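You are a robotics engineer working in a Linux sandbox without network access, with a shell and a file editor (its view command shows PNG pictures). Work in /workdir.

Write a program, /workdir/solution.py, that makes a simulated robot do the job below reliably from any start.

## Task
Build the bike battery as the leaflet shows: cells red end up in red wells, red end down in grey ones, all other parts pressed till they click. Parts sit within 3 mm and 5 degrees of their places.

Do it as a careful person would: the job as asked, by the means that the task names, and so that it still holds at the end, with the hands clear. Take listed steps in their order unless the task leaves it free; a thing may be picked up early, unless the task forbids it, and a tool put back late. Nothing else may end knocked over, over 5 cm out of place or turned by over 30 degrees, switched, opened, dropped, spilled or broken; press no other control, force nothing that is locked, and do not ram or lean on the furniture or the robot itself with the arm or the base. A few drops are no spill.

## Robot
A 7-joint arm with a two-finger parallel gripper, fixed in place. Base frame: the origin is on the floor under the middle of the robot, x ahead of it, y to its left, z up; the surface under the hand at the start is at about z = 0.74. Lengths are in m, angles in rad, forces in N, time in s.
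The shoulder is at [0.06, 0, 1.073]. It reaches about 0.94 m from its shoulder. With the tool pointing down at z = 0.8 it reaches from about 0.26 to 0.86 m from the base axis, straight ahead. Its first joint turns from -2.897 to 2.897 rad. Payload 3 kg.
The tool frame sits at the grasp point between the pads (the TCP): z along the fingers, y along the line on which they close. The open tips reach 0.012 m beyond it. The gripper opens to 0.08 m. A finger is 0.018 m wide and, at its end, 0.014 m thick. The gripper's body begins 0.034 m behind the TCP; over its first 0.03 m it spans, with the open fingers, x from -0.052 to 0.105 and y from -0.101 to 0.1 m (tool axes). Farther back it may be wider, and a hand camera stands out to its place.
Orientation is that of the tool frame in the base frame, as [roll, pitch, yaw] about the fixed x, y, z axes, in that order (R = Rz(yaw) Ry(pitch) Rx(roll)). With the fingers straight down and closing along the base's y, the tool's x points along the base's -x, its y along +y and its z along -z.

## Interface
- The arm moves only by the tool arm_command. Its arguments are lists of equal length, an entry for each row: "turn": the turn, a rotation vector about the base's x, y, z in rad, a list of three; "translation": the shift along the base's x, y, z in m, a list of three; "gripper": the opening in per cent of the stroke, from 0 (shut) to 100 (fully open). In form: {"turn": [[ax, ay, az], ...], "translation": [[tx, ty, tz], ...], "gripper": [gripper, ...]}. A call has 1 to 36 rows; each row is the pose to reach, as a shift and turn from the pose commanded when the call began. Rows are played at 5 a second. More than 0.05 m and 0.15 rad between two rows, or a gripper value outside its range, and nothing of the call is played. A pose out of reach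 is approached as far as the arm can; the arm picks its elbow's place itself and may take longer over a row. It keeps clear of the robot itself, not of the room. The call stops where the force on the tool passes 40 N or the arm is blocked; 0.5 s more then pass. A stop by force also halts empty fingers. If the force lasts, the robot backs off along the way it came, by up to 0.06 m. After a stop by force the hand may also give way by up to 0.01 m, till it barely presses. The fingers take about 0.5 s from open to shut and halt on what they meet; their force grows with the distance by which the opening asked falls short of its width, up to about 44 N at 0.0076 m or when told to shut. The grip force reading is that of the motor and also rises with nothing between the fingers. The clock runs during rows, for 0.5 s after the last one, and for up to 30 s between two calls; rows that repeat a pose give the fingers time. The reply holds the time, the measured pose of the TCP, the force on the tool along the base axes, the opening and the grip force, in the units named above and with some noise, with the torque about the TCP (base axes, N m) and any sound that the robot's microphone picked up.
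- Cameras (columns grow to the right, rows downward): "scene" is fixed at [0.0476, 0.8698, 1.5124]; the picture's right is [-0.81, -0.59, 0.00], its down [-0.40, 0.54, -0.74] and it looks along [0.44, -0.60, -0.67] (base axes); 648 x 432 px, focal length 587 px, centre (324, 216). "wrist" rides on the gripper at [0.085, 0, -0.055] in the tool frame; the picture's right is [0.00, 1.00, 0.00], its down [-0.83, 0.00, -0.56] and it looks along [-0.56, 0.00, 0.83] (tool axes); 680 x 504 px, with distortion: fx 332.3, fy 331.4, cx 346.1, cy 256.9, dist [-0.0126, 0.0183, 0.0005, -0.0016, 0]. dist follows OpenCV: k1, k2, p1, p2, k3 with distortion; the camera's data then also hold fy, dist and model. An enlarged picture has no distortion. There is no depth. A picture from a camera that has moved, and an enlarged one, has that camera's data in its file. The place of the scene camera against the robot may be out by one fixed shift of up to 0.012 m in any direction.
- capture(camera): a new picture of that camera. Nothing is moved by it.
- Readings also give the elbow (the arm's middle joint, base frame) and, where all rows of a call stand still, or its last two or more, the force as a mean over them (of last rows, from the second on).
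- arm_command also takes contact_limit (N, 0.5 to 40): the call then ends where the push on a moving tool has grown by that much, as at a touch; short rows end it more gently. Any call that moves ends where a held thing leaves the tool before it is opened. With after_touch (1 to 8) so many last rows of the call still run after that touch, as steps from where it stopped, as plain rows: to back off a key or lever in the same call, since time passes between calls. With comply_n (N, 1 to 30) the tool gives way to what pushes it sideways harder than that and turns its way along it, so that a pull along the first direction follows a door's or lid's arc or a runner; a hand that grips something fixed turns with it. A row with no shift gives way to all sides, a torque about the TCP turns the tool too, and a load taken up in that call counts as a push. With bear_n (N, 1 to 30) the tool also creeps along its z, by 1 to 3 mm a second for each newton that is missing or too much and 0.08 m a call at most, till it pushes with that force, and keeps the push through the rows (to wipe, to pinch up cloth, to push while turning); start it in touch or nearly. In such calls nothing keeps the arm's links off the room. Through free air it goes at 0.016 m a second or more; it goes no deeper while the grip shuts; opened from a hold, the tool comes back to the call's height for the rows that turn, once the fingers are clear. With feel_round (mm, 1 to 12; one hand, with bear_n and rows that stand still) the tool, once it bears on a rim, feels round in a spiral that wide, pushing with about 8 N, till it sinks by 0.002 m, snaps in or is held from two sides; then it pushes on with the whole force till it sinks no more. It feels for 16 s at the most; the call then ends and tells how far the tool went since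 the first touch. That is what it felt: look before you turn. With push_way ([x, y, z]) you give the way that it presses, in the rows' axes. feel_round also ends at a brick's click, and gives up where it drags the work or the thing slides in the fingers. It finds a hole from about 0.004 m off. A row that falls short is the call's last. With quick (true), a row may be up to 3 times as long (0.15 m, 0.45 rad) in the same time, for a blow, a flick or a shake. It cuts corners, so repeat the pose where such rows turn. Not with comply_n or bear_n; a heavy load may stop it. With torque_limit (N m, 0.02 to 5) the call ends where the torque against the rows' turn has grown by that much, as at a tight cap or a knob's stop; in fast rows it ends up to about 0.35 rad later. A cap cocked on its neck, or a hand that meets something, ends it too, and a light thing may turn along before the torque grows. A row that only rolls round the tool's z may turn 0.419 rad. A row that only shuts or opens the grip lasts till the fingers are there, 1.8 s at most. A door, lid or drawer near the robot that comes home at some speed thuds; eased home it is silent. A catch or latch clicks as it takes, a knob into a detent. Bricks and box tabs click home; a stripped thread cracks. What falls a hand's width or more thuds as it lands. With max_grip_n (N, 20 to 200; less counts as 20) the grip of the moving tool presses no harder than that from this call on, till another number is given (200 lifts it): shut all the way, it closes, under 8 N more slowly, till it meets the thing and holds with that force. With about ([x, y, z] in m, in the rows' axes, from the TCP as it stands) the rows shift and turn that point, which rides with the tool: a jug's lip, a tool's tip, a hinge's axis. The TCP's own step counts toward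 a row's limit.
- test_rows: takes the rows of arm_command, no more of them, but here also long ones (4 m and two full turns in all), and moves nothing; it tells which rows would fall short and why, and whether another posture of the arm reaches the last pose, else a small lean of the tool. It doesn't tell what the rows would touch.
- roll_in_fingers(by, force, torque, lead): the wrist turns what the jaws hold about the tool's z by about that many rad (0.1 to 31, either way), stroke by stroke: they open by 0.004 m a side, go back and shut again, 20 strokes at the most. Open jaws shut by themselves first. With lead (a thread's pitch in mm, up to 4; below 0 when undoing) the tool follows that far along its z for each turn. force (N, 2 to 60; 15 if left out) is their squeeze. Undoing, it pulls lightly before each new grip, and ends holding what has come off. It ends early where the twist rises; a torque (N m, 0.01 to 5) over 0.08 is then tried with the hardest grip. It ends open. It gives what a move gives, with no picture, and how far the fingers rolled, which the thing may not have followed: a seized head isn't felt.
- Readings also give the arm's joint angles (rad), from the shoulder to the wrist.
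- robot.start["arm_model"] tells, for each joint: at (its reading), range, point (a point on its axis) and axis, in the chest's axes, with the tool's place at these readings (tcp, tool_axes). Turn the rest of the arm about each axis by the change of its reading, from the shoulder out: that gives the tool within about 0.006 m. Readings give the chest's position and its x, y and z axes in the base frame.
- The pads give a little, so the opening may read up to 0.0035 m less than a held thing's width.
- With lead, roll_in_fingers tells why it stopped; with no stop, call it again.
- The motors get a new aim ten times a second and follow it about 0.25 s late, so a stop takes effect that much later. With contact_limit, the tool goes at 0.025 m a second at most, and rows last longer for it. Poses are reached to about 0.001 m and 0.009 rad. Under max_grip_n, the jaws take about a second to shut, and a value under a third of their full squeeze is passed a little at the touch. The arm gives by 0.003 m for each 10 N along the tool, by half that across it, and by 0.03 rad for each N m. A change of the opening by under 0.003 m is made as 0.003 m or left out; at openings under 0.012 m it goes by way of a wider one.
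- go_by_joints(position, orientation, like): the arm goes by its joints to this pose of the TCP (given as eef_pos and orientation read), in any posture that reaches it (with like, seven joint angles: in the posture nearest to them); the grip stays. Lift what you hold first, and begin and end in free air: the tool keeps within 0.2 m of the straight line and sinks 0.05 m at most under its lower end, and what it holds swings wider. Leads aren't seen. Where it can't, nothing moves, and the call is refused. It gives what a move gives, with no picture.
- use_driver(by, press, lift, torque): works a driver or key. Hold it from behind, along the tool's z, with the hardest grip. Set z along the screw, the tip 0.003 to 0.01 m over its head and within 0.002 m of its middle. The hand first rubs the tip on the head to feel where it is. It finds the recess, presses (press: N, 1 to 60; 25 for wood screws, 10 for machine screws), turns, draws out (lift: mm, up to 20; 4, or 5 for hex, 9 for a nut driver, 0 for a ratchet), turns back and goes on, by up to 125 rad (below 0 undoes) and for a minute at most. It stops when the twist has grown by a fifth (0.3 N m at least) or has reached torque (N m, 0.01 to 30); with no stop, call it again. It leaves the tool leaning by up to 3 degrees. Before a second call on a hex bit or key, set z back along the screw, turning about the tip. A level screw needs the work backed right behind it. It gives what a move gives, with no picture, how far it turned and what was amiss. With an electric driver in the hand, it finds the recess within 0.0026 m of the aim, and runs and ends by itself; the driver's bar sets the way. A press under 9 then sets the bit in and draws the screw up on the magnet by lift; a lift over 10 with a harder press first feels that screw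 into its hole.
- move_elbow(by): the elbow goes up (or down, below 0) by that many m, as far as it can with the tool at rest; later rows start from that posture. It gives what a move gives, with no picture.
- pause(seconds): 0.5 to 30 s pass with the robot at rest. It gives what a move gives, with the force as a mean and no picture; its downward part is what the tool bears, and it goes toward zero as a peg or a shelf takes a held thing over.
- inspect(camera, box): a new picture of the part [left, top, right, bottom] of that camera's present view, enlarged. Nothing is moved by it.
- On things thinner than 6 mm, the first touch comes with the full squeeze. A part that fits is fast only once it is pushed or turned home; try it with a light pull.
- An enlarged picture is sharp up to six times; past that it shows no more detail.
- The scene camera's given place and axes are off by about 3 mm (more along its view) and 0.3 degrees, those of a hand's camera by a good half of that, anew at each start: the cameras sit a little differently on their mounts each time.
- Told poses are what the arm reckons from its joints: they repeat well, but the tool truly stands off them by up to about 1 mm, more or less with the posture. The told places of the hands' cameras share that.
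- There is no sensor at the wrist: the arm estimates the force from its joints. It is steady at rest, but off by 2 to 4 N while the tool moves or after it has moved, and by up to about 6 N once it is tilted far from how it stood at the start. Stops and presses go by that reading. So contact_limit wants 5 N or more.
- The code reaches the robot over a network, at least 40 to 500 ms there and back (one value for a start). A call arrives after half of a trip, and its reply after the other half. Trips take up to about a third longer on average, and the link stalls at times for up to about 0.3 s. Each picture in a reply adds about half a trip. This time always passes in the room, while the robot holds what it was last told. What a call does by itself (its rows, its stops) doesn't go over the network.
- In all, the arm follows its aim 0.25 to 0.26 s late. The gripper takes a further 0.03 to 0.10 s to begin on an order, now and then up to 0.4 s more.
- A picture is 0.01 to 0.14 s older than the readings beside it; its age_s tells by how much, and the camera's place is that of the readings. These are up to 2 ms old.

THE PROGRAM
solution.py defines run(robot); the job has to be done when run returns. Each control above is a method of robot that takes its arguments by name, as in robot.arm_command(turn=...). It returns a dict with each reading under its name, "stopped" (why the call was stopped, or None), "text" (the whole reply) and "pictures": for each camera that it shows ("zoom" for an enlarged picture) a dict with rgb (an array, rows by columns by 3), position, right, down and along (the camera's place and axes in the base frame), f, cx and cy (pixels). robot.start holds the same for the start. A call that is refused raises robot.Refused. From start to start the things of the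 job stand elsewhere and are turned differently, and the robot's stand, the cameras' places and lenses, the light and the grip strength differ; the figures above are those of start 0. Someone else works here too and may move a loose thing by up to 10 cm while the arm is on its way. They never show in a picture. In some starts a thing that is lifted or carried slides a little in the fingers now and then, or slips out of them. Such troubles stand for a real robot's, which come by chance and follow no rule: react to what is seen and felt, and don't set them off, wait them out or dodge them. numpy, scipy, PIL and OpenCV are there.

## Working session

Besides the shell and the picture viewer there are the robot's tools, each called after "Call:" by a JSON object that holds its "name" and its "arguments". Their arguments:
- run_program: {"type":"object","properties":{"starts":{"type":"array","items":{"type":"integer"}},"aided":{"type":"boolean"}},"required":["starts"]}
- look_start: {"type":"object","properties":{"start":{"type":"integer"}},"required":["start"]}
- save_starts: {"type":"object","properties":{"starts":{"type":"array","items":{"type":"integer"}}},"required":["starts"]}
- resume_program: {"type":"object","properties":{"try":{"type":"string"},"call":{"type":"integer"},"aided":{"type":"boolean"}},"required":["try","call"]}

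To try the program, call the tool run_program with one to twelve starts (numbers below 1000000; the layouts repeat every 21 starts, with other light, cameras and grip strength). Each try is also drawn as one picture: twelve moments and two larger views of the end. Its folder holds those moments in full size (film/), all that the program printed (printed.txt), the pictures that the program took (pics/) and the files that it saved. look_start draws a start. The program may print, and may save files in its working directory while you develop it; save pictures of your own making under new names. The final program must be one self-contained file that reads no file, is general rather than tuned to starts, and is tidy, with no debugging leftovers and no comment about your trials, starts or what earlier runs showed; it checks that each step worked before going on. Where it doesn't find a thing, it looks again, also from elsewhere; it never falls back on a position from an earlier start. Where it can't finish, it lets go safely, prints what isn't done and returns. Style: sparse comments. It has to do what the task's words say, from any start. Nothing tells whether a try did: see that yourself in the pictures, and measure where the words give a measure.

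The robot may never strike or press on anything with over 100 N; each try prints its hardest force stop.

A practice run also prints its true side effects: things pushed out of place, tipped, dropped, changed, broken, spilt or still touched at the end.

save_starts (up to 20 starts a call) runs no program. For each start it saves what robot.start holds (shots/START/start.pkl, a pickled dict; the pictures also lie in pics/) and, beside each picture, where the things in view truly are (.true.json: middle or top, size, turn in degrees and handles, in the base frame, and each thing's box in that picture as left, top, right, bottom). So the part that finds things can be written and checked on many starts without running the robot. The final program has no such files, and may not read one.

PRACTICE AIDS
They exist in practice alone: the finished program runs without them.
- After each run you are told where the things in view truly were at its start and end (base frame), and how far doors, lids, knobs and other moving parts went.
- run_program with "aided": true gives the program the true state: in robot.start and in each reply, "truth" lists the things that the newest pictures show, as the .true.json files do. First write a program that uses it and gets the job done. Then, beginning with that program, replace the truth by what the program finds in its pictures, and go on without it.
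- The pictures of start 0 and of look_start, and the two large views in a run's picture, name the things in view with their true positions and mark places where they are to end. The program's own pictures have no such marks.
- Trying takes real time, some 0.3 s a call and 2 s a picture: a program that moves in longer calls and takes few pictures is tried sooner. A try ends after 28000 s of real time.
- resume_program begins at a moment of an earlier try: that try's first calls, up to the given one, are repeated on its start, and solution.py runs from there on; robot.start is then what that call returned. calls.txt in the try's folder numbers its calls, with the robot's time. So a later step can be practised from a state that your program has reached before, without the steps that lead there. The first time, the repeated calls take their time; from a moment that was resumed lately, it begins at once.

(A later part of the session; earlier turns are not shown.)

Call:
{"name": "run_program", "arguments": {"starts": [35,36,37,38,44]}}

```text
start 35: the program ran to its end; ended at 1357 s after 704 calls; force stops 0; side effects: none; picture: runs/033_start35/film.png
truly, at the start (base frame, m): battery cell middle [0.235, 0.806, 0.772], turned -63.0 degrees; battery cell middle [0.175, 0.778, 0.776], turned -8.0 degrees; battery cell middle [0.175, 0.71, 0.776], turned 29.0 degrees; battery cell middle [0.209, 0.744, 0.776], turned 66.0 degrees; battery cell middle [0.25, 0.5, 0.772], turned -72.0 degrees; battery cell middle [0.243, 0.71, 0.776], turned 140.0 degrees; battery cell middle [0.243, 0.642, 0.776], turned 177.0 degrees; battery cell middle [0.407, 0.725, 0.772], turned -138.0 degrees; battery cell middle [0.191, 0.609, 0.772], turned -25.0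 degrees; battery cell middle [0.311, 0.642, 0.776], turned -72.0 degrees; cell bridge middle [0.486, 0.246, 0.751], turned -7.0 degrees; cell bridge middle [0.767, 0.41, 0.751], turned 129.0 degrees; cell bridge middle [0.79, 0.211, 0.751], turned -52.0 degrees; cell bridge middle [0.588, 0.304, 0.751], turned -148.0 degrees; cell bridge middle [0.704, 0.289, 0.751], turned 168.0 degrees; control board middle [0.64, 0.421, 0.776], turned -45.0 degrees
truly, at the end (base frame, m): plug-in fuse middle [0.504, 0.401, 0.772], turned -45.0 degrees; socket cap middle [0.358, 0.547, 0.763], turned -38.0 degrees; battery hood middle [0.431, 0.474, 0.808], turned 135.0 degrees; battery base middle [0.431, 0.474, 0.762], turned -45.0 degrees; parts holder middle [0.661, 0.4, 0.751], turned -45.0 degrees; cell holder middle [0.226, 0.693, 0.752], turned -45.0 degrees; leaflet middle [0.745, 0.675, 0.873], turned -49.0 degrees
DROP bridge [ -4. -38. 139.]
DROP found bridge [-199.  -30.   12.] tilt 90 level True 0.67
DROP bridge [  47. -153.  139.]
DROP found bridge [  -7. -298.   12.] tilt 105 level False 0.58
  [621] review [0.92 0.91 0.92 0.88 0.9   nan  nan 0.94  nan 1.   1.   0.98  nan 0.3  1.   0.71 0.98 0.85]
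The battery is built.

start 36: the program ran to its end; ended at 1639 s after 849 calls; force stops 0; side effects: none; picture: runs/033_start36/film.png
truly, at the start (base frame, m): battery cell middle [0.434, 0.501, 0.772], turned 143.0 degrees; battery cell middle [0.679, 0.492, 0.772], turned -107.0 degrees; battery cell middle [0.575, 0.543, 0.776], turned -16.0 degrees; battery cell middle [0.623, 0.543, 0.776], turned 21.0 degrees; battery cell middle [0.488, 0.404, 0.772], turned 13.0 degrees; battery cell middle [0.623, 0.495, 0.776], turned 95.0 degrees; battery cell middle [0.575, 0.447, 0.776], turned 132.0 degrees; battery cell middle [0.623, 0.447, 0.776], turned 169.0 degrees; battery cell middle [0.493, 0.247, 0.772], turned -27.0 degrees; battery cell middle [0.623, 0.399, 0.776], turned -117.0 degrees; cell bridge middle [0.432, 0.272, 0.751], turned -29.0 degrees; cell bridge middle [0.469, 0.161, 0.751], turned 59.0 degrees; cell bridge middle [0.724, -0.169, 0.751], turned 18.0 degrees; cell bridge middle [0.546, -0.318, 0.751], turned -61.0 degrees; cell bridge middle [0.489, 0.034, 0.751], turned -136.0 degrees; control board middle [0.718, 0.033, 0.776], turned -87.0 degrees
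truly, at the end (base frame, m): battery cell middle [0.57, 0.199, 0.788], turned -163.0 degrees; battery cell middle [0.608, 0.173, 0.789], turned 102.0 degrees; battery cell middle [0.57, 0.174, 0.789], turned -124.0 degrees; battery cell middle [0.608, 0.2, 0.788], turned -102.0 degrees; battery cell middle [0.608, 0.122, 0.791], turned 1.0 degrees; battery cell middle [0.608, 0.147, 0.79], turned -132.0 degrees; battery cell middle [0.57, 0.121, 0.791], turned -91.0 degrees; battery cell middle [0.57, 0.148, 0.79], turned 168.0 degrees; battery cell middle [0.57, 0.096, 0.791], turned -146.0 degrees; battery cell middle [0.608, 0.095, 0.791], turned -124.0 degrees; cell bridge middle [0.593, 0.265, 0.762], turned 97.0 degrees; cell bridge middle [0.587, 0.291, 0.757], turned 90.0 degrees; cell bridge middle [0.589, 0.148, 0.828], turned 90.0 degrees; cell bridge middle [0.589, 0.174, 0.827], turned -90.0 degrees; cell bridge middle [0.59, 0.221, 0.771], turned -86.0 degrees; control board middle [0.718, 0.033, 0.776], turned -87.0 degrees
DROP bridge [  0. -53. 123.]
DROP found bridge [ -2. -78.  37.] tilt 147 level False 0.55
DROP bridge [ -36. -104.  142.]
DROP found bridge [ -82. -148.   12.] tilt 0 level True 0.83
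Setback: the bridge did not click.
DROP found bridge [ -1. -90.  89.] tilt 2 level False 0.46
  [527] stranger True
Setback: the bridge did not click.
DROP found bridge [ -0. -64.  89.] tilt 1 level False 0.56
Setback: the bridge did not click.
DROP found bridge [-1. 75. 21.] tilt 137 level False 0.45
Setback: the bridge did not click.
DROP found bridge [ 2. 76. 25.] tilt 106 level False 0.43
  [764] stranger False
Setback: something has been moved.
  [788] stranger True
Setback: the bridge did not click.
DROP found bridge [12. 81. 34.] tilt 87 level False 0.22
Setback: the bridge was not gripped.
<run_path>.Trouble: a bridge could not be put in its place
Not done: a bridge; the control board; the fuse; the socket cap; the cover.

start 37: the program ran to its end; ended at 1424 s after 740 calls; force stops 0; side effects: none; picture: runs/033_start37/film.png
truly, at the start (base frame, m): battery cell middle [0.478, 0.526, 0.772], turned 159.0 degrees; battery cell middle [0.767, 0.448, 0.772], turned 31.0 degrees; battery cell middle [0.559, 0.471, 0.776], turned -19.0 degrees; battery cell middle [0.607, 0.468, 0.776], turned 18.0 degrees; battery cell middle [0.497, 0.375, 0.772], turned 16.0 degrees; battery cell middle [0.604, 0.42, 0.776], turned 92.0 degrees; battery cell middle [0.553, 0.375, 0.776], turned 129.0 degrees; battery cell middle [0.601, 0.372, 0.776], turned 166.0 degrees; battery cell middle [0.421, 0.077, 0.772], turned 138.0 degrees; battery cell middle [0.598, 0.325, 0.776], turned -120.0 degrees; cell bridge middle [0.39, 0.009, 0.751], turned -147.0 degrees; cell bridge middle [0.536, -0.198, 0.751], turned -110.0 degrees; cell bridge middle [0.724, -0.304, 0.751], turned 63.0 degrees; cell bridge middle [0.416, -0.248, 0.751],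 turned -10.0 degrees; cell bridge middle [0.528, -0.279, 0.751], turned 173.0 degrees; control board middle [0.648, -0.122, 0.776], turned -90.0 degrees
truly, at the end (base frame, m): plug-in fuse middle [0.54, -0.023, 0.772], turned -90.0 degrees; socket cap middle [0.54, 0.183, 0.763], turned -35.0 degrees; battery hood middle [0.54, 0.08, 0.808], turned 90.0 degrees; battery base middle [0.54, 0.08, 0.762], turned -90.0 degrees; parts holder middle [0.648, -0.152, 0.751], turned -90.0 degrees; leaflet middle [0.91, 0.153, 0.873], turned -85.0 degrees; cell holder middle [0.581, 0.422, 0.752], turned -93.0 degrees
Setback: the cell slipped out of the fingers.
Setback: the cell slipped out of the fingers.
DROP bridge [-102.  -81.  144.]
DROP found bridge [-170. -128.   12.] tilt 103 level False 0.67
DROP bridge [  11. -117.  138.]
DROP found bridge [  -1. -157.   20.] tilt 18 level False 0.63
Setback: the bridge is not where it was.
DROP found bridge [ -36. -205.   12.] tilt 0 level True 0.95
  [675] review [0.88 0.9  0.93 0.88 0.88  nan 1.   1.    nan 0.93  nan 1.    nan 1.   0.66 0.65 0.99 0.98]
The battery is built.

start 38: the program ran to its end; ended at 1153 s after 651 calls; force stops 0; side effects: none; picture: runs/033_start38/film.png
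truly, at the start (base frame, m): battery cell middle [0.458, 0.506, 0.772], turned -173.0 degrees; battery cell middle [0.735, 0.586, 0.772], turned 175.0 degrees; battery cell middle [0.576, 0.478, 0.776], turned -16.0 degrees; battery cell middle [0.624, 0.478, 0.776], turned 21.0 degrees; battery cell middle [0.519, 0.389, 0.772], turned -162.0 degrees; battery cell middle [0.624, 0.43, 0.776], turned 95.0 degrees; battery cell middle [0.576, 0.382, 0.776], turned 132.0 degrees; battery cell middle [0.624, 0.382, 0.776], turned 169.0 degrees; battery cell middle [0.607, 0.301, 0.766], turned 6.0 degrees; battery cell middle [0.624, 0.334, 0.776], turned -117.0 degrees; cell bridge middle [0.668, -0.203, 0.751], turned -150.0 degrees; cell bridge middle [0.807, -0.196, 0.751], turned -59.0 degrees; cell bridge middle [0.624, -0.11, 0.751], turned -66.0 degrees; cell bridge middle [0.466, -0.102, 0.751], turned -128.0 degrees; cell bridge middle [0.487, -0.185, 0.751], turned -153.0 degrees; control board middle [0.736, -0.065, 0.776], turned -94.0 degrees
truly, at the end (base frame, m): plug-in fuse middle [0.589, 0.027, 0.773], turned -89.0 degrees; socket cap middle [0.589, 0.233, 0.763], turned 172.0 degrees; battery hood middle [0.59, 0.13, 0.808], turned 90.0 degrees; battery base middle [0.59, 0.13, 0.762], turned -90.0 degrees; parts holder middle [0.734, -0.095, 0.751], turned -94.0 degrees; leaflet middle [0.931, 0.216, 0.873], turned -91.0 degrees; cell holder middle [0.6, 0.43, 0.752], turned -90.0 degrees
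DROP bridge [  8. -76. 148.]
DROP found bridge [  32. -154.   21.] tilt 19 level False 0.76
DROP bridge [  0. -53. 172.]
DROP found bridge [  77. -171.   12.] tilt 180 level True 0.86
  [622] review [0.72 0.74 0.85 0.81 0.71  nan  nan 0.78 0.99 0.98 1.    nan  nan 1.   0.62 0.65 0.95 0.93]
The battery is built.

start 44: the program ran to its end; ended at 1380 s after 717 calls; force stops 0; side effects: none; picture: runs/033_start44/film.png
truly, at the start (base frame, m): battery cell middle [0.719, 0.233, 0.772], turned 35.0 degrees; battery cell middle [0.851, 0.054, 0.772], turned -84.0 degrees; battery cell middle [0.674, 0.114, 0.776], turned -62.0 degrees; battery cell middle [0.708, 0.079, 0.776], turned -25.0 degrees; battery cell middle [0.64, 0.08, 0.776], turned 12.0 degrees; battery cell middle [0.673, 0.046, 0.776], turned 49.0 degrees; battery cell middle [0.606, 0.047, 0.776], turned 86.0 degrees; battery cell middle [0.639, 0.013, 0.776], turned 123.0 degrees; battery cell middle [0.39, -0.153, 0.772], turned 144.0 degrees; battery cell middle [0.605, -0.021, 0.776], turned -163.0 degrees; cell bridge middle [0.467, -0.614, 0.751], turned -163.0 degrees; cell bridge middle [0.254, -0.285, 0.751], turned 49.0 degrees; cell bridge middle [0.3, -0.476, 0.751], turned 89.0 degrees; cell bridge middle [0.217, -0.584, 0.751], turned 7.0 degrees; cell bridge middle [0.172, -0.367, 0.751], turned -29.0 degrees; control board middle [0.528, -0.395, 0.776], turned -149.0 degrees
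truly, at the end (base frame, m): battery hood middle [0.836, -0.092, 0.793], turned 120.0 degrees; cell holder middle [0.657, 0.063, 0.752], turned -136.0 degrees; battery base middle [0.509, -0.184, 0.762], turned -135.0 degrees; leaflet middle [0.707, -0.488, 0.873], turned -133.0 degrees
DROP bridge [ -10. -109.  142.]
DROP found bridge [-160.  -96.   12.] tilt 0 level True 0.92
DROP bridge [  0. -51. 123.]
DROP found bridge [-167. -127.   12.] tilt 180 level True 0.84
Setback: no clear way to a pose.
Setback: the arm did not reach a pose.
  [686] review [0.82 0.87 0.79 0.84 0.82  nan 1.   0.96 0.94  nan  nan 1.   1.    nan 0.64 0.54 0.98 0.9 ]
Setback: no clear way to a pose.
Setback: no clear way to a pose.
Setback: no clear way to a pose.
Setback: no clear way to a pose.
<run_path>.Trouble: no clear way to a pose
<run_path>.Trouble: no clear way to a pose
Setback: no clear way to a pose.
Setback: no clear way to a pose.
Setback: no clear way to a pose.
Not done: the cover.
```

```bash
cd /workdir && ls && wc -l src/* && cat build.sh && cat dev/lg.sh && ls runs | tail -20
```

```text
__pycache__
build.sh
dev
pics
runs
shots
solution.py
src
start0
v
    81 src/01_base.py
   318 src/02_vision.py
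   188 src/03_body.py
   142 src/04_things.py
   124 src/05_arm.py
   126 src/06_world.py
   310 src/07_find.py
   349 src/08_plan.py
   579 src/09_job.py
  2217 total
#!/bin/sh
cd /workdir && cat src/0*.py "$@" > solution.py && python -m py_compile solution.py
#!/bin/sh
# run from to
awk -v a=$2 -v b=$3 '{ if (match($0,/\[[0-9]+\]/)) n=substr($0,RSTART+1,RLENGTH-2)+0; if (n>=a && n<=b) print }' /workdir/runs/$1/log.txt | grep -v "stops so far: [0-9]*, the hardest at [0-9]* N$" | grep -v "go_by_joints {} at.*| $" | sed 's/stops so far: [0-9]*, the hardest at [0-9]* N//; s/touch row.s line, as far along as the tool got/touch/; s/arm_command //' | cut -c1-${4:-190}
029_start44
029_start45
029_start46
029_start47
029_start48
029_start49
029_start50
030_start45
031_start29
031_start30
031_start31
031_start32
031_start33
031_start34
032_start29
033_start35
033_start36
033_start37
033_start38
033_start44
```

```bash
cd /workdir && cat src/05_arm* src/06_world*
```

```text
# ---------------------------------------------------------------- moving and looking

class Arm:
    """The robot's controls, in terms of poses."""

    def __init__(self, robot):
        self.robot = robot
        self.kin = Kinematics(robot.start)
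        self.correction = np.eye(4)
        self.skews, self.learning = [], True
        self.clicks = 0
        self.gains = None
        self.lens = View(robot.start["pictures"]["wrist"])
        self.read(robot.start)
        self.aim = self.T
        self.opening = STROKE

    def read(self, reply):
        self.reply = reply
        self.T = pose(Rotation.from_euler("xyz", reply["orientation"]).as_matrix(), reply["eef_pos"])
        self.q = np.array(reply["joint angles"])
        self.width = reply["gripper_width"]
        self.force = np.array(reply.get("mean force", reply["wrist_force"]))
        self.stopped = reply["stopped"]
        self.clicks += any(sound in reply["text"].partition("heard:")[2] for sound in ("snap", "click"))

    def rows(self, poses):
        return dict(translation=[(T[:3, 3] - self.aim[:3, 3]).tolist() for T in poses],
                    turn=[turn_of(T @ inv(self.aim)).tolist() for T in poses],
                    gripper=[float(np.clip(100 * self.opening / STROKE, 0, 100))] * len(poses))

    def play(self, poses, loaded=False, **options):
        """Runs through the poses. False if the arm was stopped or fell short."""
        while poses:
            count = 1
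            while count < min(36, len(poses)) and apart(self.aim, poses[count])[1] < 2.6:
                count += 1
            chunk, poses = poses[:count], poses[count:]
            self.read(self.robot.arm_command(**self.rows(chunk), **options))
            off, turned = apart(self.T, chunk[-1])
            if self.stopped or not loaded and (off > 3 * MM or turned > 2 * DEG):
                self.aim = self.T
                return False
            self.aim = chunk[-1]
        return True

    def straight(self, T, step=0.03, hold=0, **options):
        far, turned = apart(self.aim, T)
        count = int(max(1, np.ceil(far / step), np.ceil(turned / 0.12)))
        return self.play([between(self.aim, T, (i + 1) / count) for i in range(count)] + [T] * hold, **options)

    def settle(self, T):
        """Takes out what the arm falls short of a pose by."""
        for _ in range(2):
            far, turned = apart(self.T, T)
            if far < 0.4 * MM and turned < 0.3 * DEG:
                break
            self.aim = self.T
            self.play([between(self.T, T, 0.7)])
        self.aim = self.T

    def along(self, path, step=0.04):
        """Follows a densely sampled path, easing in and out."""
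        cost = np.cumsum([0] + [max(far / step, turned / 0.13) for far, turned in map(apart, path, path[1:])])
        count = int(np.ceil(cost[-1])) + 2
        pace = np.minimum(np.minimum(np.arange(count), np.arange(count)[::-1]) + 1, 2)
        marks = np.interp(np.cumsum(pace) / pace.sum() * cost[-1], cost, np.arange(len(path)))
        first = np.minimum(marks.astype(int), len(path) - 2)
        return self.play([between(path[i], path[i + 1], m - i) for i, m in zip(first, marks)])

    def by_joints(self, T, q):
        try:
            self.read(self.robot.go_by_joints(position=T[:3, 3].tolist(), like=q.tolist(),
                                              orientation=Rotation.from_matrix(T[:3, :3]).as_euler("xyz").tolist()))
        except self.robot.Refused:
            return False
        far, turned = apart(self.T, T)
        there = far < 3 * MM and turned < 2 * DEG
        self.aim = T if there else self.T
        return there and not self.stopped

    def set_opening(self, opening, rows=2):
        self.opening = opening
        return self.play([self.aim] * rows, loaded=True)

    def view(self, picture):
        """The camera's given pose differs from the tool's reading by a fixed skew, which is taken out."""
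        if self.gains is None:
            self.gains = balance(picture["rgb"])
        view = View(picture, self.gains)
        if self.learning:
            seat = self.T @ MOUNT
            self.skews.append(np.r_[seat[:3, 3] - view.given[:3, 3], turn_of(seat @ inv(view.given))])
        view.width = self.width
        return self.corrected(view)

    def corrected(self, view):
        view.told = nudged(view.given, np.mean(self.skews, 0))
        view.T, view.hand = view.told @ self.correction, view.told @ inv(MOUNT)
        view.hidden = [(finger_solids(view.width), view.hand)]
        return view

    def capture(self):
        return self.view(self.robot.capture(camera="wrist")["pictures"]["wrist"])

    def camera(self, T):
        """The view that the wrist camera would have with the tool at T, without its picture."""
        view = copy.copy(self.lens)
        view.T = T @ MOUNT @ self.correction
        view.hidden = [(finger_solids(self.width), T)]
        return view

    def zoom(self, points, border=0.015):
        """An enlarged picture of the given points and a border round them."""
        camera = self.camera(self.T)
        pixels = camera.project(points)
        low, high = pixels.min(0), pixels.max(0)
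        room = high - low + 2 * border * camera.f[0] / max(camera.depth(points).mean(), 0.05)
        half = np.clip((room / camera.size).max(), 0.2, 1) * camera.size / 2
        middle = np.clip((low + high) / 2, half, camera.size - half)
        box = np.clip(np.r_[middle - half, middle + half].round(), 0, np.tile(camera.size, 2))
        return self.view(self.robot.inspect(camera="wrist", box=[int(b) for b in box])["pictures"]["zoom"])


LEVELS = [(0, 0), (0.025, 0), (0.05, 0), (0.05, 0.04), (0.075, 0), (0.075, 0.05), (0.1, 0), (0.1, 0.06), (0.135, 0), (0.135, 0.06),
          (0.18, 0.06), (0.1, 0.14), (0.25, 0.14)]


class Room:
    """What stands on the table, and ways for the arm between it."""

    def __init__(self, arm):
        self.arm, self.kin = arm, arm.kin
        self.table = 0.74
        self.things = []
        self.walls = []
        self.held = None
        self.in_hand = np.eye(4)

    def set_top(self, corners):
        """Takes the table's outline, and spreads points over it."""
        self.edges = ConvexHull(corners[:, :2]).equations
        low, high = corners.min(0), corners.max(0)
        grid = np.array(list(itertools.product(np.arange(low[0], high[0], 0.025), np.arange(low[1], high[1], 0.025), [self.table])))
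        self.surface = grid[(self.inland(grid) > 0.02) & (np.linalg.norm(grid - self.kin.shoulder, axis=1) < 0.85)]

    def inland(self, points):
        """How far points lie from the table's edge."""
        return -(points[..., :2] @ self.edges[:, :2].T + self.edges[:, 2]).max(-1)

    def obstacles(self, but=()):
        return Boxes.join([t.boxes() for t in self.things if t is not self.held and t not in but] + self.walls)

    def gaps(self, boxes, poses, obstacles, table=True):
        """The free room round the boxes at each of the poses."""
        if len(poses) > 300:
            return np.concatenate([self.gaps(boxes, poses[k:k + 300], obstacles, table) for k in range(0, len(poses), 300)])
        placed = boxes.at(poses)
        gaps = placed.gaps(obstacles)
        if table:
            gaps = np.minimum(gaps, placed.lowest() - placed.margin - self.table)
        return gaps.reshape(-1, len(boxes.middle)).min(1)

    def arm_gaps(self, q, obstacles, fingers):
        forearm, wrist, tool = self.kin.frames(q)
        gaps = np.minimum(self.gaps(FOREARM, forearm, obstacles), self.gaps(WRIST, wrist, obstacles))
        return gaps if fingers is None else np.minimum(gaps, self.gaps(Boxes.join([PALM, fingers]), tool, obstacles))

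    def load(self):
        """The fingers and what they hold."""
        arm = self.arm
        if self.held is None:
            return finger_boxes(min(arm.width, arm.opening), max(arm.width, arm.opening))
        return Boxes.join([finger_boxes(arm.width), self.held.kind.boxes.at(self.in_hand)])

    def raised(self, q, up, back):
        T = self.kin.frames(q)[2, 0]
        inward = unit((self.kin.shoulder - T[:3, 3]) * (1, 1, 0))
        return q if up == back == 0 else self.kin.solve(shift(up * Z + back * inward) @ T, q)

    def headroom(self, tool):
        """How far the hand and its load are above the height of any loose thing."""
        tops = [t.boxes().highest().max() for t in self.things if t.kind in GRIPS and not t.placed and t is not self.held]
        return Boxes.join([PALM, self.load()]).at(tool).lowest().min() - max(tops + [self.table + 0.025]) - 0.018

    def route(self, goal):
        """Postures to pass on the way to a goal posture: the lowest way that keeps well clear of everything."""
        start, obstacles, load = self.arm.q, self.obstacles(), self.load()
        heights = [self.headroom(T) for T in self.kin.frames([start, goal])[2]]
        ends = np.clip(self.arm_gaps([start, goal], obstacles, load), -1, 0.025) - 0.002
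        best, best_gap = None, -1
        for level, back in LEVELS:
            stops = [self.raised(q, max(0, level - z), back) for q, z in zip((start, goal), heights)]
            if stops[0] is None or stops[1] is None:
                continue
            stops = [start] + stops + [goal]
            path = self.through(stops, 0.04)
            places = self.kin.frames(path)[2, :, :3, 3]
            wanted = np.min([np.full(len(path), 0.023)]
                            + [e + 0.15 * np.linalg.norm(places - places[k], axis=1) for e, k in zip(ends, (0, -1))], 0)
            gap = min((self.arm_gaps(path, obstacles, load) - wanted).min(),
                      self.headroom(self.kin.frames(self.through(stops[1:3], 0.08))[2]) + 0.008)
            if gap >= 0:
                return stops
            if gap > best_gap:
                best, best_gap = stops, gap
        return best if best_gap > -0.012 else None

    @staticmethod
    def through(stops, step):
        legs = [np.linspace(a, b, int(np.abs(b - a).max() / step) + 2)[1:] for a, b in zip(stops, stops[1:])]
        return np.vstack([stops[0]] + legs)

    def travel(self, T, q=None):
        arm = self.arm
        q = self.kin.solve(T) if q is None else q
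        for attempt in range(3):
            stops = None if q is None else self.route(q)
            if stops is None:
                raise Trouble("no clear way to a pose")
            path = list(self.kin.frames(self.through(stops, 0.02))[2])
            path[0] = arm.aim
            if attempt == 0:
                there = arm.along(path)
            else:
                there = all(arm.by_joints(self.kin.frames(s)[2, 0], s) for s in stops[1:])
            if arm.stopped:
                raise Trouble(f"the arm was stopped on its way ({arm.stopped})")
            if there and (attempt or np.abs(arm.q - q)[3:].max() < 0.25):
                return
        raise Trouble("the arm did not reach a pose")

    def viewpoint(self, eye, target, down):
        """A tool pose and posture from which the camera looks from near the eye at the target."""
        obstacles, load = self.obstacles(), self.load()
        inward = unit((self.kin.shoulder - eye) * (1, 1, 0))
        for back in np.arange(0, 0.4, 0.04):
            found = []
            for roll in np.arange(-180, 180, 15) * DEG:
                at = eye + back * inward * (1 if np.hypot(*eye[:2]) > 0.45 else -1)
                T = frame(down, target - at, at) @ turn(Z * roll) @ inv(MOUNT)
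                q = self.kin.solve(T)
                if q is not None and T[2, 2] < -0.4 and self.arm_gaps(q, obstacles, load)[0] > 0.025:
                    found.append((self.kin.strain(q) + 0.5 * roll ** 2, T, q))
            found = [f for f in found if f[0] < 2]
            if found:
                return min(found, key=lambda f: f[0])[1:]
        raise Trouble("no place to look from")
```

```bash
cd /workdir && cat src/09_job*
```

```text
# ---------------------------------------------------------------- the job

SURVEY = [(-200, 400, 50, 400), (-200, 140, 50, 140), (-200, -140, 50, -140), (-200, -400, 50, -400),
          (140, -330, 20, -400), (100, -80, 0, -150), (100, 80, 0, 150), (140, 330, 20, 400)]
BOTH_SIDES = [(-180, -12, 10, -12), (140, -12, -10, -12)]
DETOURS = [(70, 0, -90), (-60, 70, -40), (30, -90, -70), (-20, 140, -90)]
CLOSE_UPS = [(-60, 0, (0, 80, -140)), (0, -30, (0, 0, -160)), (0, 0, (0, -100, -140)), (0, 0, (80, 100, -130)),
             (90, 0, (80, 0, -130)), (90, 25, (0, 0, -160)), (170, 0, (0, 100, -140)), (170, -30, (0, -50, -160))]
PARTS = ((CELL, 10), (BRIDGE, 5), (FUSE, 1), (CAP, 1), (BOARD, 1))


class Eyes:
    """Finds things and keeps the room's record of them true."""

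    def __init__(self, room):
        self.room, self.arm = room, room.arm
        self.case = None
        self.gripped = np.eye(4)
        self.fresh = False
        self.detours = 0

    def first_look(self):
        room, arm = self.room, self.arm
        scene = View(arm.robot.start["pictures"]["scene"])
        way = scene.on_level([scene.c], room.table)[0] - room.kin.shoulder
        foot = room.kin.shoulder * (1, 1, 0) + Z * room.table
        for aside, height in ((0, 0.42), (0.35, 0.42), (-0.35, 0.42), (0, 0.5), (0.7, 0.45), (-0.7, 0.45)):
            out = heading(np.arctan2(way[1], way[0]) + aside)
            room.travel(*room.viewpoint(foot + 0.33 * out + Z * height, foot + 0.6 * out, out))
            view = arm.capture()
            self.case = find_case(view, room.table)
            if self.case is not None:
                return view
        raise Trouble("the battery case was not found")

    def close_ups(self):
        room, views = self.room, []
        for yaw, tilt, offset in CLOSE_UPS:
            T = self.case @ shift(0, 0, 0.035) @ turn(Z * yaw * DEG) @ frame(Y, -Z) @ turn(Y * tilt * DEG) @ shift(np.array(offset) * MM)
            q = room.kin.solve(T)
            if q is not None and room.kin.strain(q) < 2 and room.arm_gaps(q, room.obstacles(), room.load())[0] > 0.01:
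                room.travel(T, q)
                views.append(self.arm.zoom(apply(self.case, CASE.points), 0.01))
        return views

    def tour(self, offset=(0, 0, 0), stations=SURVEY):
        views = []
        self.arm.opening = STROKE
        for x, y, to_x, to_y in stations:
            eye, target = apply(self.case, np.array([np.add((x, y, 420), offset), (to_x, to_y, 0)]) * MM)
            self.room.travel(*self.room.viewpoint(eye, target, np.sign(to_x - x) * self.case[:3, 0]))
            views.append(self.arm.capture())
        return views

    def begin(self):
        room, arm = self.room, self.arm
        views = [self.first_look()]
        room.walls = [Boxes.spanning((230, 600, -330, 330, 0, 150), (300, 600, -330, 330, 0, 330),
                                     (-400, 300, -600, 600, 0, 100)).at(self.case)]
        close = self.close_ups()
        views += self.tour()
        arm.learning = False
        case, correction, share = calibrate([arm.corrected(v) for v in close + views], self.case)
        if share < 0.4:
            raise Trouble("the case could not be measured")
        self.case, arm.correction, room.table = case, correction, case[2, 3]
        room.things = [Thing(CASE, self.case)]
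        self.survey(views)

    def survey(self, views=()):
        """Finds all loose things anew; looks again from elsewhere while some are missing."""
        room, views = self.room, list(views) or self.tour()
        for last in (False, True):
            hull = Hull(views, self.case, *BENCH)
            known = [t for t in room.things if t.placed or t.kind is CASE]
            whole = True
            for kind, count in ((LEAFLET, 1), (COVER, 1), (TRAY, 1), (STAND, 1)) + PARTS:
                count -= sum(t.kind is kind for t in known)
                found = locate(hull, kind, count, known) if count else []
                if kind in FURNITURE:
                    found = found or [t for t in room.things if t.kind is kind]
                known += found
                whole &= len(found) == count
                if kind is COVER:
                    hull.look_past([(t.kind.solids, t.T) for t in known if t.kind in (LEAFLET, COVER) or t.placed])
            if whole or last:
                break
            self.detours += 1
            views += self.tour(DETOURS[self.detours % len(DETOURS)])
        room.things, self.fresh = known, True
        corners = cv2.convexHull(np.argwhere(hull.top)[:, ::-1].astype(np.int32))[:, 0]
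        room.set_top(apply(hull.origin, np.c_[corners * hull.STEP, np.zeros(len(corners))]))
        room.walls = [Boxes.spanning((530, 700, -900, 900, -100, 1200), margin=10).at(self.case)]

    def others(self, thing):
        return shapes([t for t in self.room.things if t is not self.room.held], thing.middle(), thing)

    def confirm(self, view, thing, reaches):
        """Fits a resting thing to one view."""
        kind, others = thing.kind, self.others(thing)
        yaw = 0 if kind.round and abs(thing.T[2, 2]) > 0.99 else 0.1
        slack = (0.005, 0.005, 0.0003, 0, 0, yaw) if thing.level else (0.003, 0.003, 0.002, 0.04, 0.04, 0.05)
        starts = [thing.T] + [shift(0.01 * way) @ thing.T for way in CIRCLE[::4] if kind is COVER]
        T, share = max((fit([view], kind.solids, start, slack, np.array(reaches) * MM, others) for start in starts),
                       key=lambda found: found[1] - 15 * apart(found[0], thing.T)[0])
        like = likeness([view], kind, T, others)
        note('wide' if reaches[0] > 3 else 'close', thing, T, share, like, view)
        if not share + min(np.nan_to_num(like), 0.4 if self.fresh else 0.6) > (0.5 if self.fresh else 0.9):
            raise Trouble(f"the {kind.name} is not where it was")
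        thing.T = T

    def audit(self, view, cell):
        """Makes sure that a cell stands in its well, and the right way up."""
        others = self.others(cell)
        T, share = fit([view], CELL.solids, cell.T, (0.001, 0.001, 0.0005, 0.02, 0.02, 0), np.array([3, 2, 1.2]) * MM, others)
        right, wrong = (np.nan_to_num(likeness([view], CELL, T @ turn(X * a), others)) for a in (0, np.pi))
        note('audit', cell, T, share, right, view, wrong)
        if share < 0.3 or right <= wrong:
            raise Trouble("a cell does not stand in its well as it should")

    def gone(self):
        """The placed things that a look at the pack from both sides shows not to be there."""
        views = self.tour((0, 0, -130), BOTH_SIDES)
        note('review', np.array([likeness(views, t.kind, t.T, self.others(t)) for t in sorted(self.room.things, key=lambda t: t.kind.name) if t.placed]))
        return [t for t in self.room.things if t.placed and likeness(views, t.kind, t.T, self.others(t)) < 0.12]

    def turned_over(self, view, cap):
        """Tells the cap's open end by its dark hole, and corrects the record if it has the ends mixed up."""
        eye = unit(apply(inv(cap.T), view.T[:3, 3]) - CAP.middle)
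        end = CAP.middle * (1 + np.sign(eye[2]))
        inner, ring = (np.median(view.at(view.project(apply(cap.T, end + r * MM * CIRCLE)))[:, 2]) for r in (3.5, 8.3))
        wrong = abs(eye[2]) > 0.25 and (inner < 0.8 * ring) == (eye[2] > 0)
        note('hole', round(eye[2], 2), round(inner / ring, 2), wrong)
        if wrong:
            cap.T = cap.T @ shift(2 * CAP.middle) @ turn(X * np.pi)
        return wrong

    def watch(self, view, near):
        """Makes sure that nothing has been put down round a place since the survey."""
        room = self.room
        ring = near * (1, 1, 0) + Z * room.table + np.vstack([r * CIRCLE for r in np.arange(0, 0.17, 0.02)])
        known = room.obstacles()
        if room.held:
            known = Boxes.join([known, room.held.kind.boxes.at(view.hand @ room.in_hand)])
        known.half = known.half + 5 * MM
        bare = view.free() * view.mask([ring[room.inland(ring) > 0.025]]) * (1 - view.mask(known.corners()))
        found = False
        for colour in ("red", "teal", "orange", "yellow", "blue", "green", "cover"):
            size = int((14 if colour == "cover" else 6) * MM * view.f[0] / max(view.depth(near), 0.1))
            found |= cv2.erode(bare * (view.score(colour) > 170), np.ones((size, size), np.uint8), borderValue=0).any()
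        if found:
            note('stranger', self.fresh)
        if found and not self.fresh:
            raise Trouble("something has been moved")

    def in_hand(self, view):
        """Fits the held thing, which can slide and pivot between the pads."""
        room = self.room
        kind = room.held.kind
        others = shapes(room.things, view.hand[:3, 3], room.held)

        def tried(start, slack, reaches):
            T, share = fit([view], kind.solids, view.hand @ start, slack, np.array(reaches) * MM, others, view.hand)
            return share, inv(view.hand) @ T

        share, T = tried(self.gripped, (0.0004, 0.0003, 0.0004, 0.004, 0.006, 0.004), (2, 1.2, 0.8))
        down = view.hand[2, :3] * (-1, 0, -1)
        for enough, slides, angles in ((0.8, (0, 4, 9), (0, -12, 12)), (0.45, (0, 7, 14, 20, 26, 33), (0, -15, 15, -32, 32))):
            if share >= enough:
                break
            starts = [shift(far * MM * down) @ turn(Y * angle * DEG) @ self.gripped for far in slides for angle in angles]
            found = [tried(start, (0.002, 0.0003, 0.002, 0.004, 0.06, 0.004), (5, 3, 2, 1.2, 0.8)) for start in starts]
            better, slid = max(((s - 8 * apart(F, T)[0] - 0.3 * apart(F, T)[1], F) for s, F in found), key=lambda f: f[0])
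            note('search', round(share, 2), round(better, 2), d6(slid, self.gripped))
            if better > max(share + 0.25, 0.55):
                share, T, self.gripped = better, slid, slid
        note('hand', room.held, T, share, likeness([view], kind, view.hand @ T, others), view)
        room.in_hand = T

    def case_in(self, view):
        """The case as it shows in one near view, which takes out the arm's error at this posture."""
        room, back = self.room, inv(self.case)
        fixed = [t for t in room.things if t.placed and t.kind in (BRIDGE, FUSE)]
        solids = LANDMARKS + [Solid(apply(back @ t.T, s.points), s.colour) for t in fixed for s in t.kind.solids if s.colour != "metal"]
        others = shapes([t for t in room.things if t not in fixed and t.kind is not CASE], self.case[:3, 3], room.held)
        others.append((room.held.kind.solids, view.hand @ room.in_hand))
        T, share = fit([view], solids, self.case, (0.0005, 0.0005, 0.0004, 0, 0, 0.002), np.array([2.5, 1.5, 1, 0.8]) * MM, others)
        note('case', room.held, T, share, 0, view)
        return T if share > 0.3 else self.case


class Hands:
    """Takes things and puts them down."""

    def __init__(self, room, eyes, planner):
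        self.room, self.arm, self.eyes, self.planner = room, room.arm, eyes, planner
        self.empty = 0.0
        self.target = np.eye(4)

    def reach(self, thing, hold):
        """Brings the open hand before a thing and looks at it closely."""
        room, arm = self.room, self.arm
        arm.opening, self.target = hold.opening, hold.tool
        before = hold.tool @ shift(0, 0, -BACK)
        above = shift(0, 0, max(0, -room.headroom(before))) @ before
        room.travel(above, room.kin.solve(above, hold.q))
        was, view = thing.T, arm.capture()
        self.eyes.confirm(view, thing, (6, 4, 3, 2))
        self.eyes.watch(view, thing.middle())
        hold.T, was = thing.T @ inv(was) @ hold.T, thing.T
        self.move(hold.tool @ shift(0, 0, -BACK))
        view = arm.zoom(apply(thing.T, thing.kind.points), 0.01)
        self.eyes.confirm(view, thing, (3, 2, 1.2, 0.8))
        hold.T = thing.T @ inv(was) @ hold.T
        return view

    def move(self, T, step=0.03):
        self.arm.straight(T, step)
        self.feel()
        if self.arm.stopped:
            raise Trouble(f"the arm was stopped ({self.arm.stopped})")

    def lost(self):
        return self.room.held is not None and self.arm.width < self.empty

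    def feel(self):
        if self.lost():
            raise Trouble(f"the {self.room.held.kind.name} slipped out of the fingers")

    def take(self, thing, hold):
        room, arm, tool = self.room, self.arm, hold.tool
        self.move(tool @ shift(0, 0, -0.028))
        arm.straight(tool, step=0.005, contact_limit=9)
        note('down', d6(arm.T, tool))
        if apart(arm.T, tool)[0] > (2.5 if arm.stopped else 6) * MM:
            arm.straight(tool @ shift(0, 0, -BACK))
            raise Trouble(f"the fingers did not get to the {thing.kind.name}")
        arm.settle(tool)
        soft = thing.kind is CAP
        arm.set_opening(hold.grip.least - 3.8 * MM if soft else 0, 3)
        note('grip', arm.width / MM, arm.reply["gripper_force"])
        if not max(arm.opening + MM, 0 if soft else hold.grip.least) < arm.width < hold.grip.width + 2 * MM:
            arm.set_opening(hold.opening)
            arm.straight(tool @ shift(0, 0, -BACK))
            raise Trouble(f"the {thing.kind.name} was not gripped")
        room.held, room.in_hand = thing, inv(arm.T) @ hold.T
        room.in_hand[1, 3] = inv(hold.grip.T)[1, 3]
        self.empty = max(arm.opening + 0.9 * MM, 0 if soft else arm.width - 2.5 * MM)
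        self.eyes.gripped, self.eyes.fresh = room.in_hand, False
        clear = (up for up in (0.045, 0.07, 0.1) if thing.kind.boxes.at(shift(0, 0, up) @ hold.T).gaps(room.obstacles()).min() > -2 * MM)
        self.move(shift(0, 0, next(clear, 0.045)) @ arm.aim, 0.012)
        self.check()

    def check(self):
        """Looks at the held thing."""
        room, arm = self.room, self.arm
        self.feel()
        self.eyes.in_hand(arm.zoom(apply(arm.T @ room.in_hand, room.held.kind.points), 0.012))

    def slid(self, hold):
        far, turned = apart(inv(self.room.in_hand), hold.grip.T)
        return far > 2.5 * MM or turned > 4 * DEG

    def release(self, opening):
        room, arm = self.room, self.arm
        room.held.T = arm.T @ room.in_hand
        room.held = None
        arm.set_opening(opening, 3)
        arm.straight(arm.aim @ shift(0, 0, -BACK), step=0.015)

    def hover(self, hold, height):
        room, self.target = self.room, hold.tool
        above = shift(0, 0, height) @ hold.T @ inv(room.in_hand)
        room.travel(above, room.kin.solve(above, hold.q))

    def set_down(self, hold):
        room, arm, thing = self.room, self.arm, self.room.held
        tool = hold.T @ inv(room.in_hand)
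        arm.straight(shift(0, 0, 0.007) @ tool, step=0.005, contact_limit=9)
        self.feel()
        arm.straight(shift(0, 0, -0.005) @ tool, step=0.0015, contact_limit=5)
        self.release(hold.opening)
        thing.T = hold.fall @ shift(0, 0, hold.T[2, 3] - thing.T[2, 3]) @ thing.T
        thing.level = True

    def fit_in(self, hold, place, attempt):
        """Puts the held thing in its place. False if it is still in the hand; later attempts aim a little nearer or farther."""
        room, arm, eyes, thing = self.room, self.arm, self.eyes, self.room.held
        tool = eyes.case_in(arm.capture()) @ inv(eyes.case) @ hold.T @ inv(room.in_hand)
        tool = shift((0, 2, -2)[attempt % 3] * MM * unit(np.cross(tool[:3, 1], Z) + 1e-9 * X)) @ tool
        start = shift(0, 0, place.entry + 0.005) @ tool
        self.move(start, 0.015)
        arm.settle(start)
        clicks = arm.clicks
        if not self.lower(tool, place):
            self.feel()
            self.move(shift(0, 0, place.lift) @ tool, 0.01)
            return False
        if thing.kind is not CELL:
            self.snap(clicks, tool)
            note('seated', d6(arm.T, tool), arm.force)
        self.release(hold.opening)
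        thing.T = place.T
        if thing.kind is CELL:
            eyes.audit(arm.zoom(apply(thing.T, CELL.points), 0.005), thing)
        elif arm.clicks == clicks:
            self.press_on(thing)
        place.fill(thing)
        return True

    def lower(self, tool, place):
        """Goes down till the thing rests on something, and tells whether it is inside its seat."""
        arm = self.arm
        inside = tool[2, 3] + place.play
        arm.straight(shift(0, 0, -0.003) @ tool, step=0.003, contact_limit=7)
        note('touch', d6(arm.T, tool), arm.force)
        self.feel()
        if inside < arm.T[2, 3] < tool[2, 3] + place.entry + 0.003:
            arm.play([arm.aim] * 3, bear_n=10, feel_round=4, push_way=[0, 0, -1])
            arm.aim = arm.T
            arm.straight(shift(0, 0, tool[2, 3] - 0.003 - arm.T[2, 3]) @ arm.T, step=0.003, contact_limit=7)
            note('felt', d6(arm.T, tool), arm.force)
        return arm.T[2, 3] < inside

    def press(self, clicks, floor):
        """Pushes straight down, harder and harder, till a click is heard. True if the part sank without one."""
        arm = self.arm
        touch, idle, sunk = arm.T, arm.force, 0
        for _ in range(18):
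            height = arm.T[2, 3]
            if arm.clicks > clicks or height < floor or sunk > 1:
                break
            aside = touch[:2, 3] - arm.T[:2, 3] + (arm.force - idle)[:2] * 0.08 * MM
            if not arm.play([shift(*aside, -0.0022 if arm.force[2] < 33 else -0.006) @ arm.aim] * 3, loaded=True):
                break
            gave = height - arm.T[2, 3] >= 0.6 * MM
            sunk = sunk + 1 if sunk and not gave else int(gave and arm.T[2, 3] < floor + 6.5 * MM)
            note('press', (arm.T[:3, 3] - touch[:3, 3]) / MM, arm.force, arm.clicks - clicks)
        arm.play([arm.T], loaded=True)
        arm.aim = arm.T
        return arm.clicks == clicks and arm.T[2, 3] >= floor and touch[2, 3] - arm.T[2, 3] > 0.8 * MM

    def snap(self, clicks, tool):
        """Presses a part home. A catch takes only a well centred part, so it is eased and shifted till it does."""
        arm = self.arm
        first = arm.T
        way = np.arctan2(*(tool - first)[1::-1, 3])
        for angle in (0, 60, -60, 120, -120, 180):
            if not self.press(clicks, tool[2, 3] - 0.003):
                return
            aside = shift(0.9 * MM * heading(way + angle * DEG) + 0.5 * MM * Z) @ first
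            arm.play([aside] * 2, loaded=True)
            arm.play([shift(aside[:3, 3] - arm.T[:3, 3] - MM * Z) @ aside] * 2, loaded=True)
            note('shifted', d6(arm.T, tool))
        self.press(clicks, tool[2, 3] - 0.003)

    def press_on(self, thing):
        """Presses a part home with the shut fingers."""
        room, arm = self.room, self.arm
        holds = self.planner.holds(twins(thing.kind, thing.T), PRESSES[thing.kind], [thing], sides=((0, 0),))
        hold = min(holds, key=lambda h: h.cost + (h.grip.cost if h.grip else 0))
        if hold.grip is None:
            raise Trouble(f"the {thing.kind.name} cannot be pressed")
        arm.opening = 0
        above = shift(0, 0, 0.025) @ hold.tool
        room.travel(above, room.kin.solve(above, hold.q))
        arm.settle(above)
        clicks = arm.clicks
        arm.straight(shift(0, 0, -0.003) @ hold.tool, step=0.003, contact_limit=7)
        self.snap(clicks, hold.tool)
        arm.straight(above)
        if arm.clicks == clicks:
            raise Trouble(f"the {thing.kind.name} did not click")

    def slide(self, thing, here, there):
        """Draws a lying thing over the table with the fingertips."""
        arm = self.arm
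        way = there.T @ inv(here.T)
        self.reach(thing, here)
        self.move(shift(0, 0, 0.012) @ here.tool)
        arm.straight(shift(0, 0, -0.006) @ here.tool, step=0.002, contact_limit=5)
        start = arm.T
        arm.straight(way @ start, step=0.005, bear_n=5, push_way=[0, 0, -1])
        thing.T = arm.T @ inv(start) @ thing.T
        arm.aim = arm.T
        self.move(shift(0, 0, 0.04) @ arm.T)
        self.eyes.confirm(arm.capture(), thing, (14, 10, 6, 4, 3, 2))

    def let_go(self):
        """Lifts the hand out from between the things, and sets down what it holds on a free spot."""
        room, arm = self.room, self.arm
        if self.lost():
            room.held = None
        arm.aim = arm.T
        if room.held is None and arm.opening < arm.width - MM:
            arm.set_opening(arm.width + 0.008)
        arm.straight(shift(0, 0, np.clip(0.03 - room.headroom(arm.T), 0.01, 0.12)) @ arm.T, step=0.015)
        if room.held:
            self.check()
            hold = self.planner.aside(room.held, Grip(inv(room.in_hand), arm.width))
            if hold is None:
                raise Trouble(f"there is no room to put down the {room.held.kind.name}")
            self.hover(hold, 0.03)
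            self.set_down(hold)

    def withdraw(self):
        """Raises the empty hand. What it still holds is first lowered till it rests on something."""
        room, arm = self.room, self.arm
        if room.held:
            arm.straight(shift(0, 0, room.table - arm.T[2, 3]) @ arm.T, step=0.005, contact_limit=7)
            self.release(min(arm.width + 0.012, STROKE))
        arm.straight(shift(0, 0, 0.08) @ arm.aim, step=0.02)


class Job:
    def __init__(self, robot):
        self.arm = Arm(robot)
        self.room = Room(self.arm)
        self.planner = Planner(self.room)
        self.eyes = Eyes(self.room)
        self.hands = Hands(self.room, self.eyes, self.planner)
        self.setbacks = (Trouble, robot.Refused)
        self.places = []

    def candidates(self, place):
        """The parts that could fill a place, the handiest first. Cells are turned over only if there are no others."""
        loose = [t for t in self.room.things if t.kind is place.kind and not t.placed]
        right = [t for t in loose if place.kind is not CELL or facing(t, place) >= 0]
        return sorted(right or loose, key=lambda t: (-facing(t, place), np.linalg.norm(t.middle() - place.T[:3, 3])))

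    def park(self, thing):
        """Takes a thing out of the way, ready for its own place."""
        empty = [p for p in self.places if p.kind is thing.kind and p.thing is None]
        return self.shift_thing(thing, max(empty, key=lambda p: facing(thing, p)), park=True)

    def dislodge(self, thing):
        """Gets a thing out of a spot where none of its usual grips has room."""
        if thing.kind is COVER:
            here, there = self.planner.drag(thing)
            if here:
                note('plan', 'drag', 0, here, there)
                self.hands.slide(thing, here, there)
        else:
            here = self.planner.snatch(thing)
            if here:
                note('plan', 'snatch', here.cost, here, here)
                self.hands.reach(thing, here)
                self.hands.take(thing, here)
                self.recover()
        return here is not None

    def make_way(self, thing):
        return self.park(thing) or self.dislodge(thing)

    def advance(self, place):
        """One move that brings a place nearer to being filled: of its part, or of a thing in the way."""
        things, self.planner.reserved = self.candidates(place), []
        if not things:
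            for cover in [t for t in self.room.things if t.kind is COVER and self.eyes.fresh]:
                self.planner.reserved = [cover.boxes()]
                self.make_way(cover)
            raise Trouble(f"{place.name} was not found")
        strays = self.planner.lying_in(place)
        if len(strays) > 1 or strays and strays[0] not in things:
            if any(self.park(stray) for stray in strays):
                return
        elif any(self.shift_thing(thing, place) for thing in strays or things):
            return
        for thing in strays or things:
            if any(self.make_way(other) for other in self.planner.blockers(thing, place)):
                return
        if not any(self.dislodge(thing) for thing in strays or things):
            raise Trouble(f"no way was found to put {place.name} in its place")

    def shift_thing(self, thing, place, park=False):
        """Takes a thing to its place or to where it can be gripped better. False if there is no way to."""
        hands = self.hands
        cost, here, there = self.planner.move(thing, place, park=park)
        if not np.isfinite(cost):
            return False
        note('plan', place.name, cost, here, there)
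        view = hands.reach(thing, here)
        if thing.kind is CAP and self.eyes.turned_over(view, thing):
            return True
        hands.take(thing, here)
        misses = 0
        for _ in range(8):
            if hands.slid(there) or there.home and misses == 4:
                grip = Grip(inv(self.room.in_hand), there.grip.width, 0, there.grip.fits)
                cost, _, there = self.planner.move(thing, place, grip, park or misses == 4)
                if not np.isfinite(cost):
                    break
                note('plan', 'again', cost, there, there)
            hands.hover(there, place.lift if there.home else 0.03)
            hands.check()
            if hands.slid(there):
                continue
            if not there.home:
                hands.set_down(there)
                return True
            if hands.fit_in(there, place, misses):
                return True
            misses += 1
        raise Trouble(f"the {thing.kind.name} could not be put down")

    def retry(self, action):
        for attempt in range(3):
            try:
                return action()
            except self.setbacks as trouble:
                print(f"Setback: {trouble}.")
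                if attempt == 2:
                    raise

    def recover(self):
        """Frees the hand and looks at everything again. A cell that stands rightly in a well may stay there."""
        self.hands.let_go()
        self.eyes.survey()
        for place in (p for p in self.places if p.kind is CELL and p.thing is None):
            for cell in self.candidates(place):
                if facing(cell, place) > 0 and np.linalg.norm(cell.middle() - place.T[:3, 3]) < 5 * MM:
                    place.fill(cell)

    def fill(self, place):
        setbacks = 0
        for _ in range(20):
            if place.thing:
                break
            checkpoint(self)
            try:
                self.advance(place)
            except self.setbacks as trouble:
                print(f"Setback: {trouble}.")
                setbacks += 1
                if setbacks > 6:
                    break
                self.planner.failed.append(self.hands.target)
                self.retry(self.recover)
        if place.thing is None:
            raise Trouble(f"{place.name} could not be put in its place")

    def review(self):
        """Strikes off the parts that are no longer in their places. A survey first rules out that they are only hidden."""
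        if self.eyes.gone():
            self.recover()
            gone = self.eyes.gone()
            self.room.things = [t for t in self.room.things if t not in gone]
            for place in (p for p in self.places if p.thing in gone):
                place.thing = None

    def build(self):
        for place in self.places[:-1]:
            self.fill(place)
        self.retry(self.review)
        for place in self.places:
            self.fill(place)

    def work(self):
        self.retry(self.eyes.begin)
        self.places = places(self.eyes.case)
        self.build()

    def finish(self):
        try:
            self.retry(self.hands.let_go)
        except Exception as error:
            print(f"The hand could not be freed in the usual way: {error}.")
        self.hands.withdraw()
        left = [p.name for p in self.places if p.thing is None] if self.places else ["everything"]
        print("Not done: " + "; ".join(left) + "." if left else "The battery is built.")


def run(robot):
    job = Job(robot)
    try:
        job.work()
    except Exception as error:
        print(f"Stopped: {error}.")
    job.finish()
```

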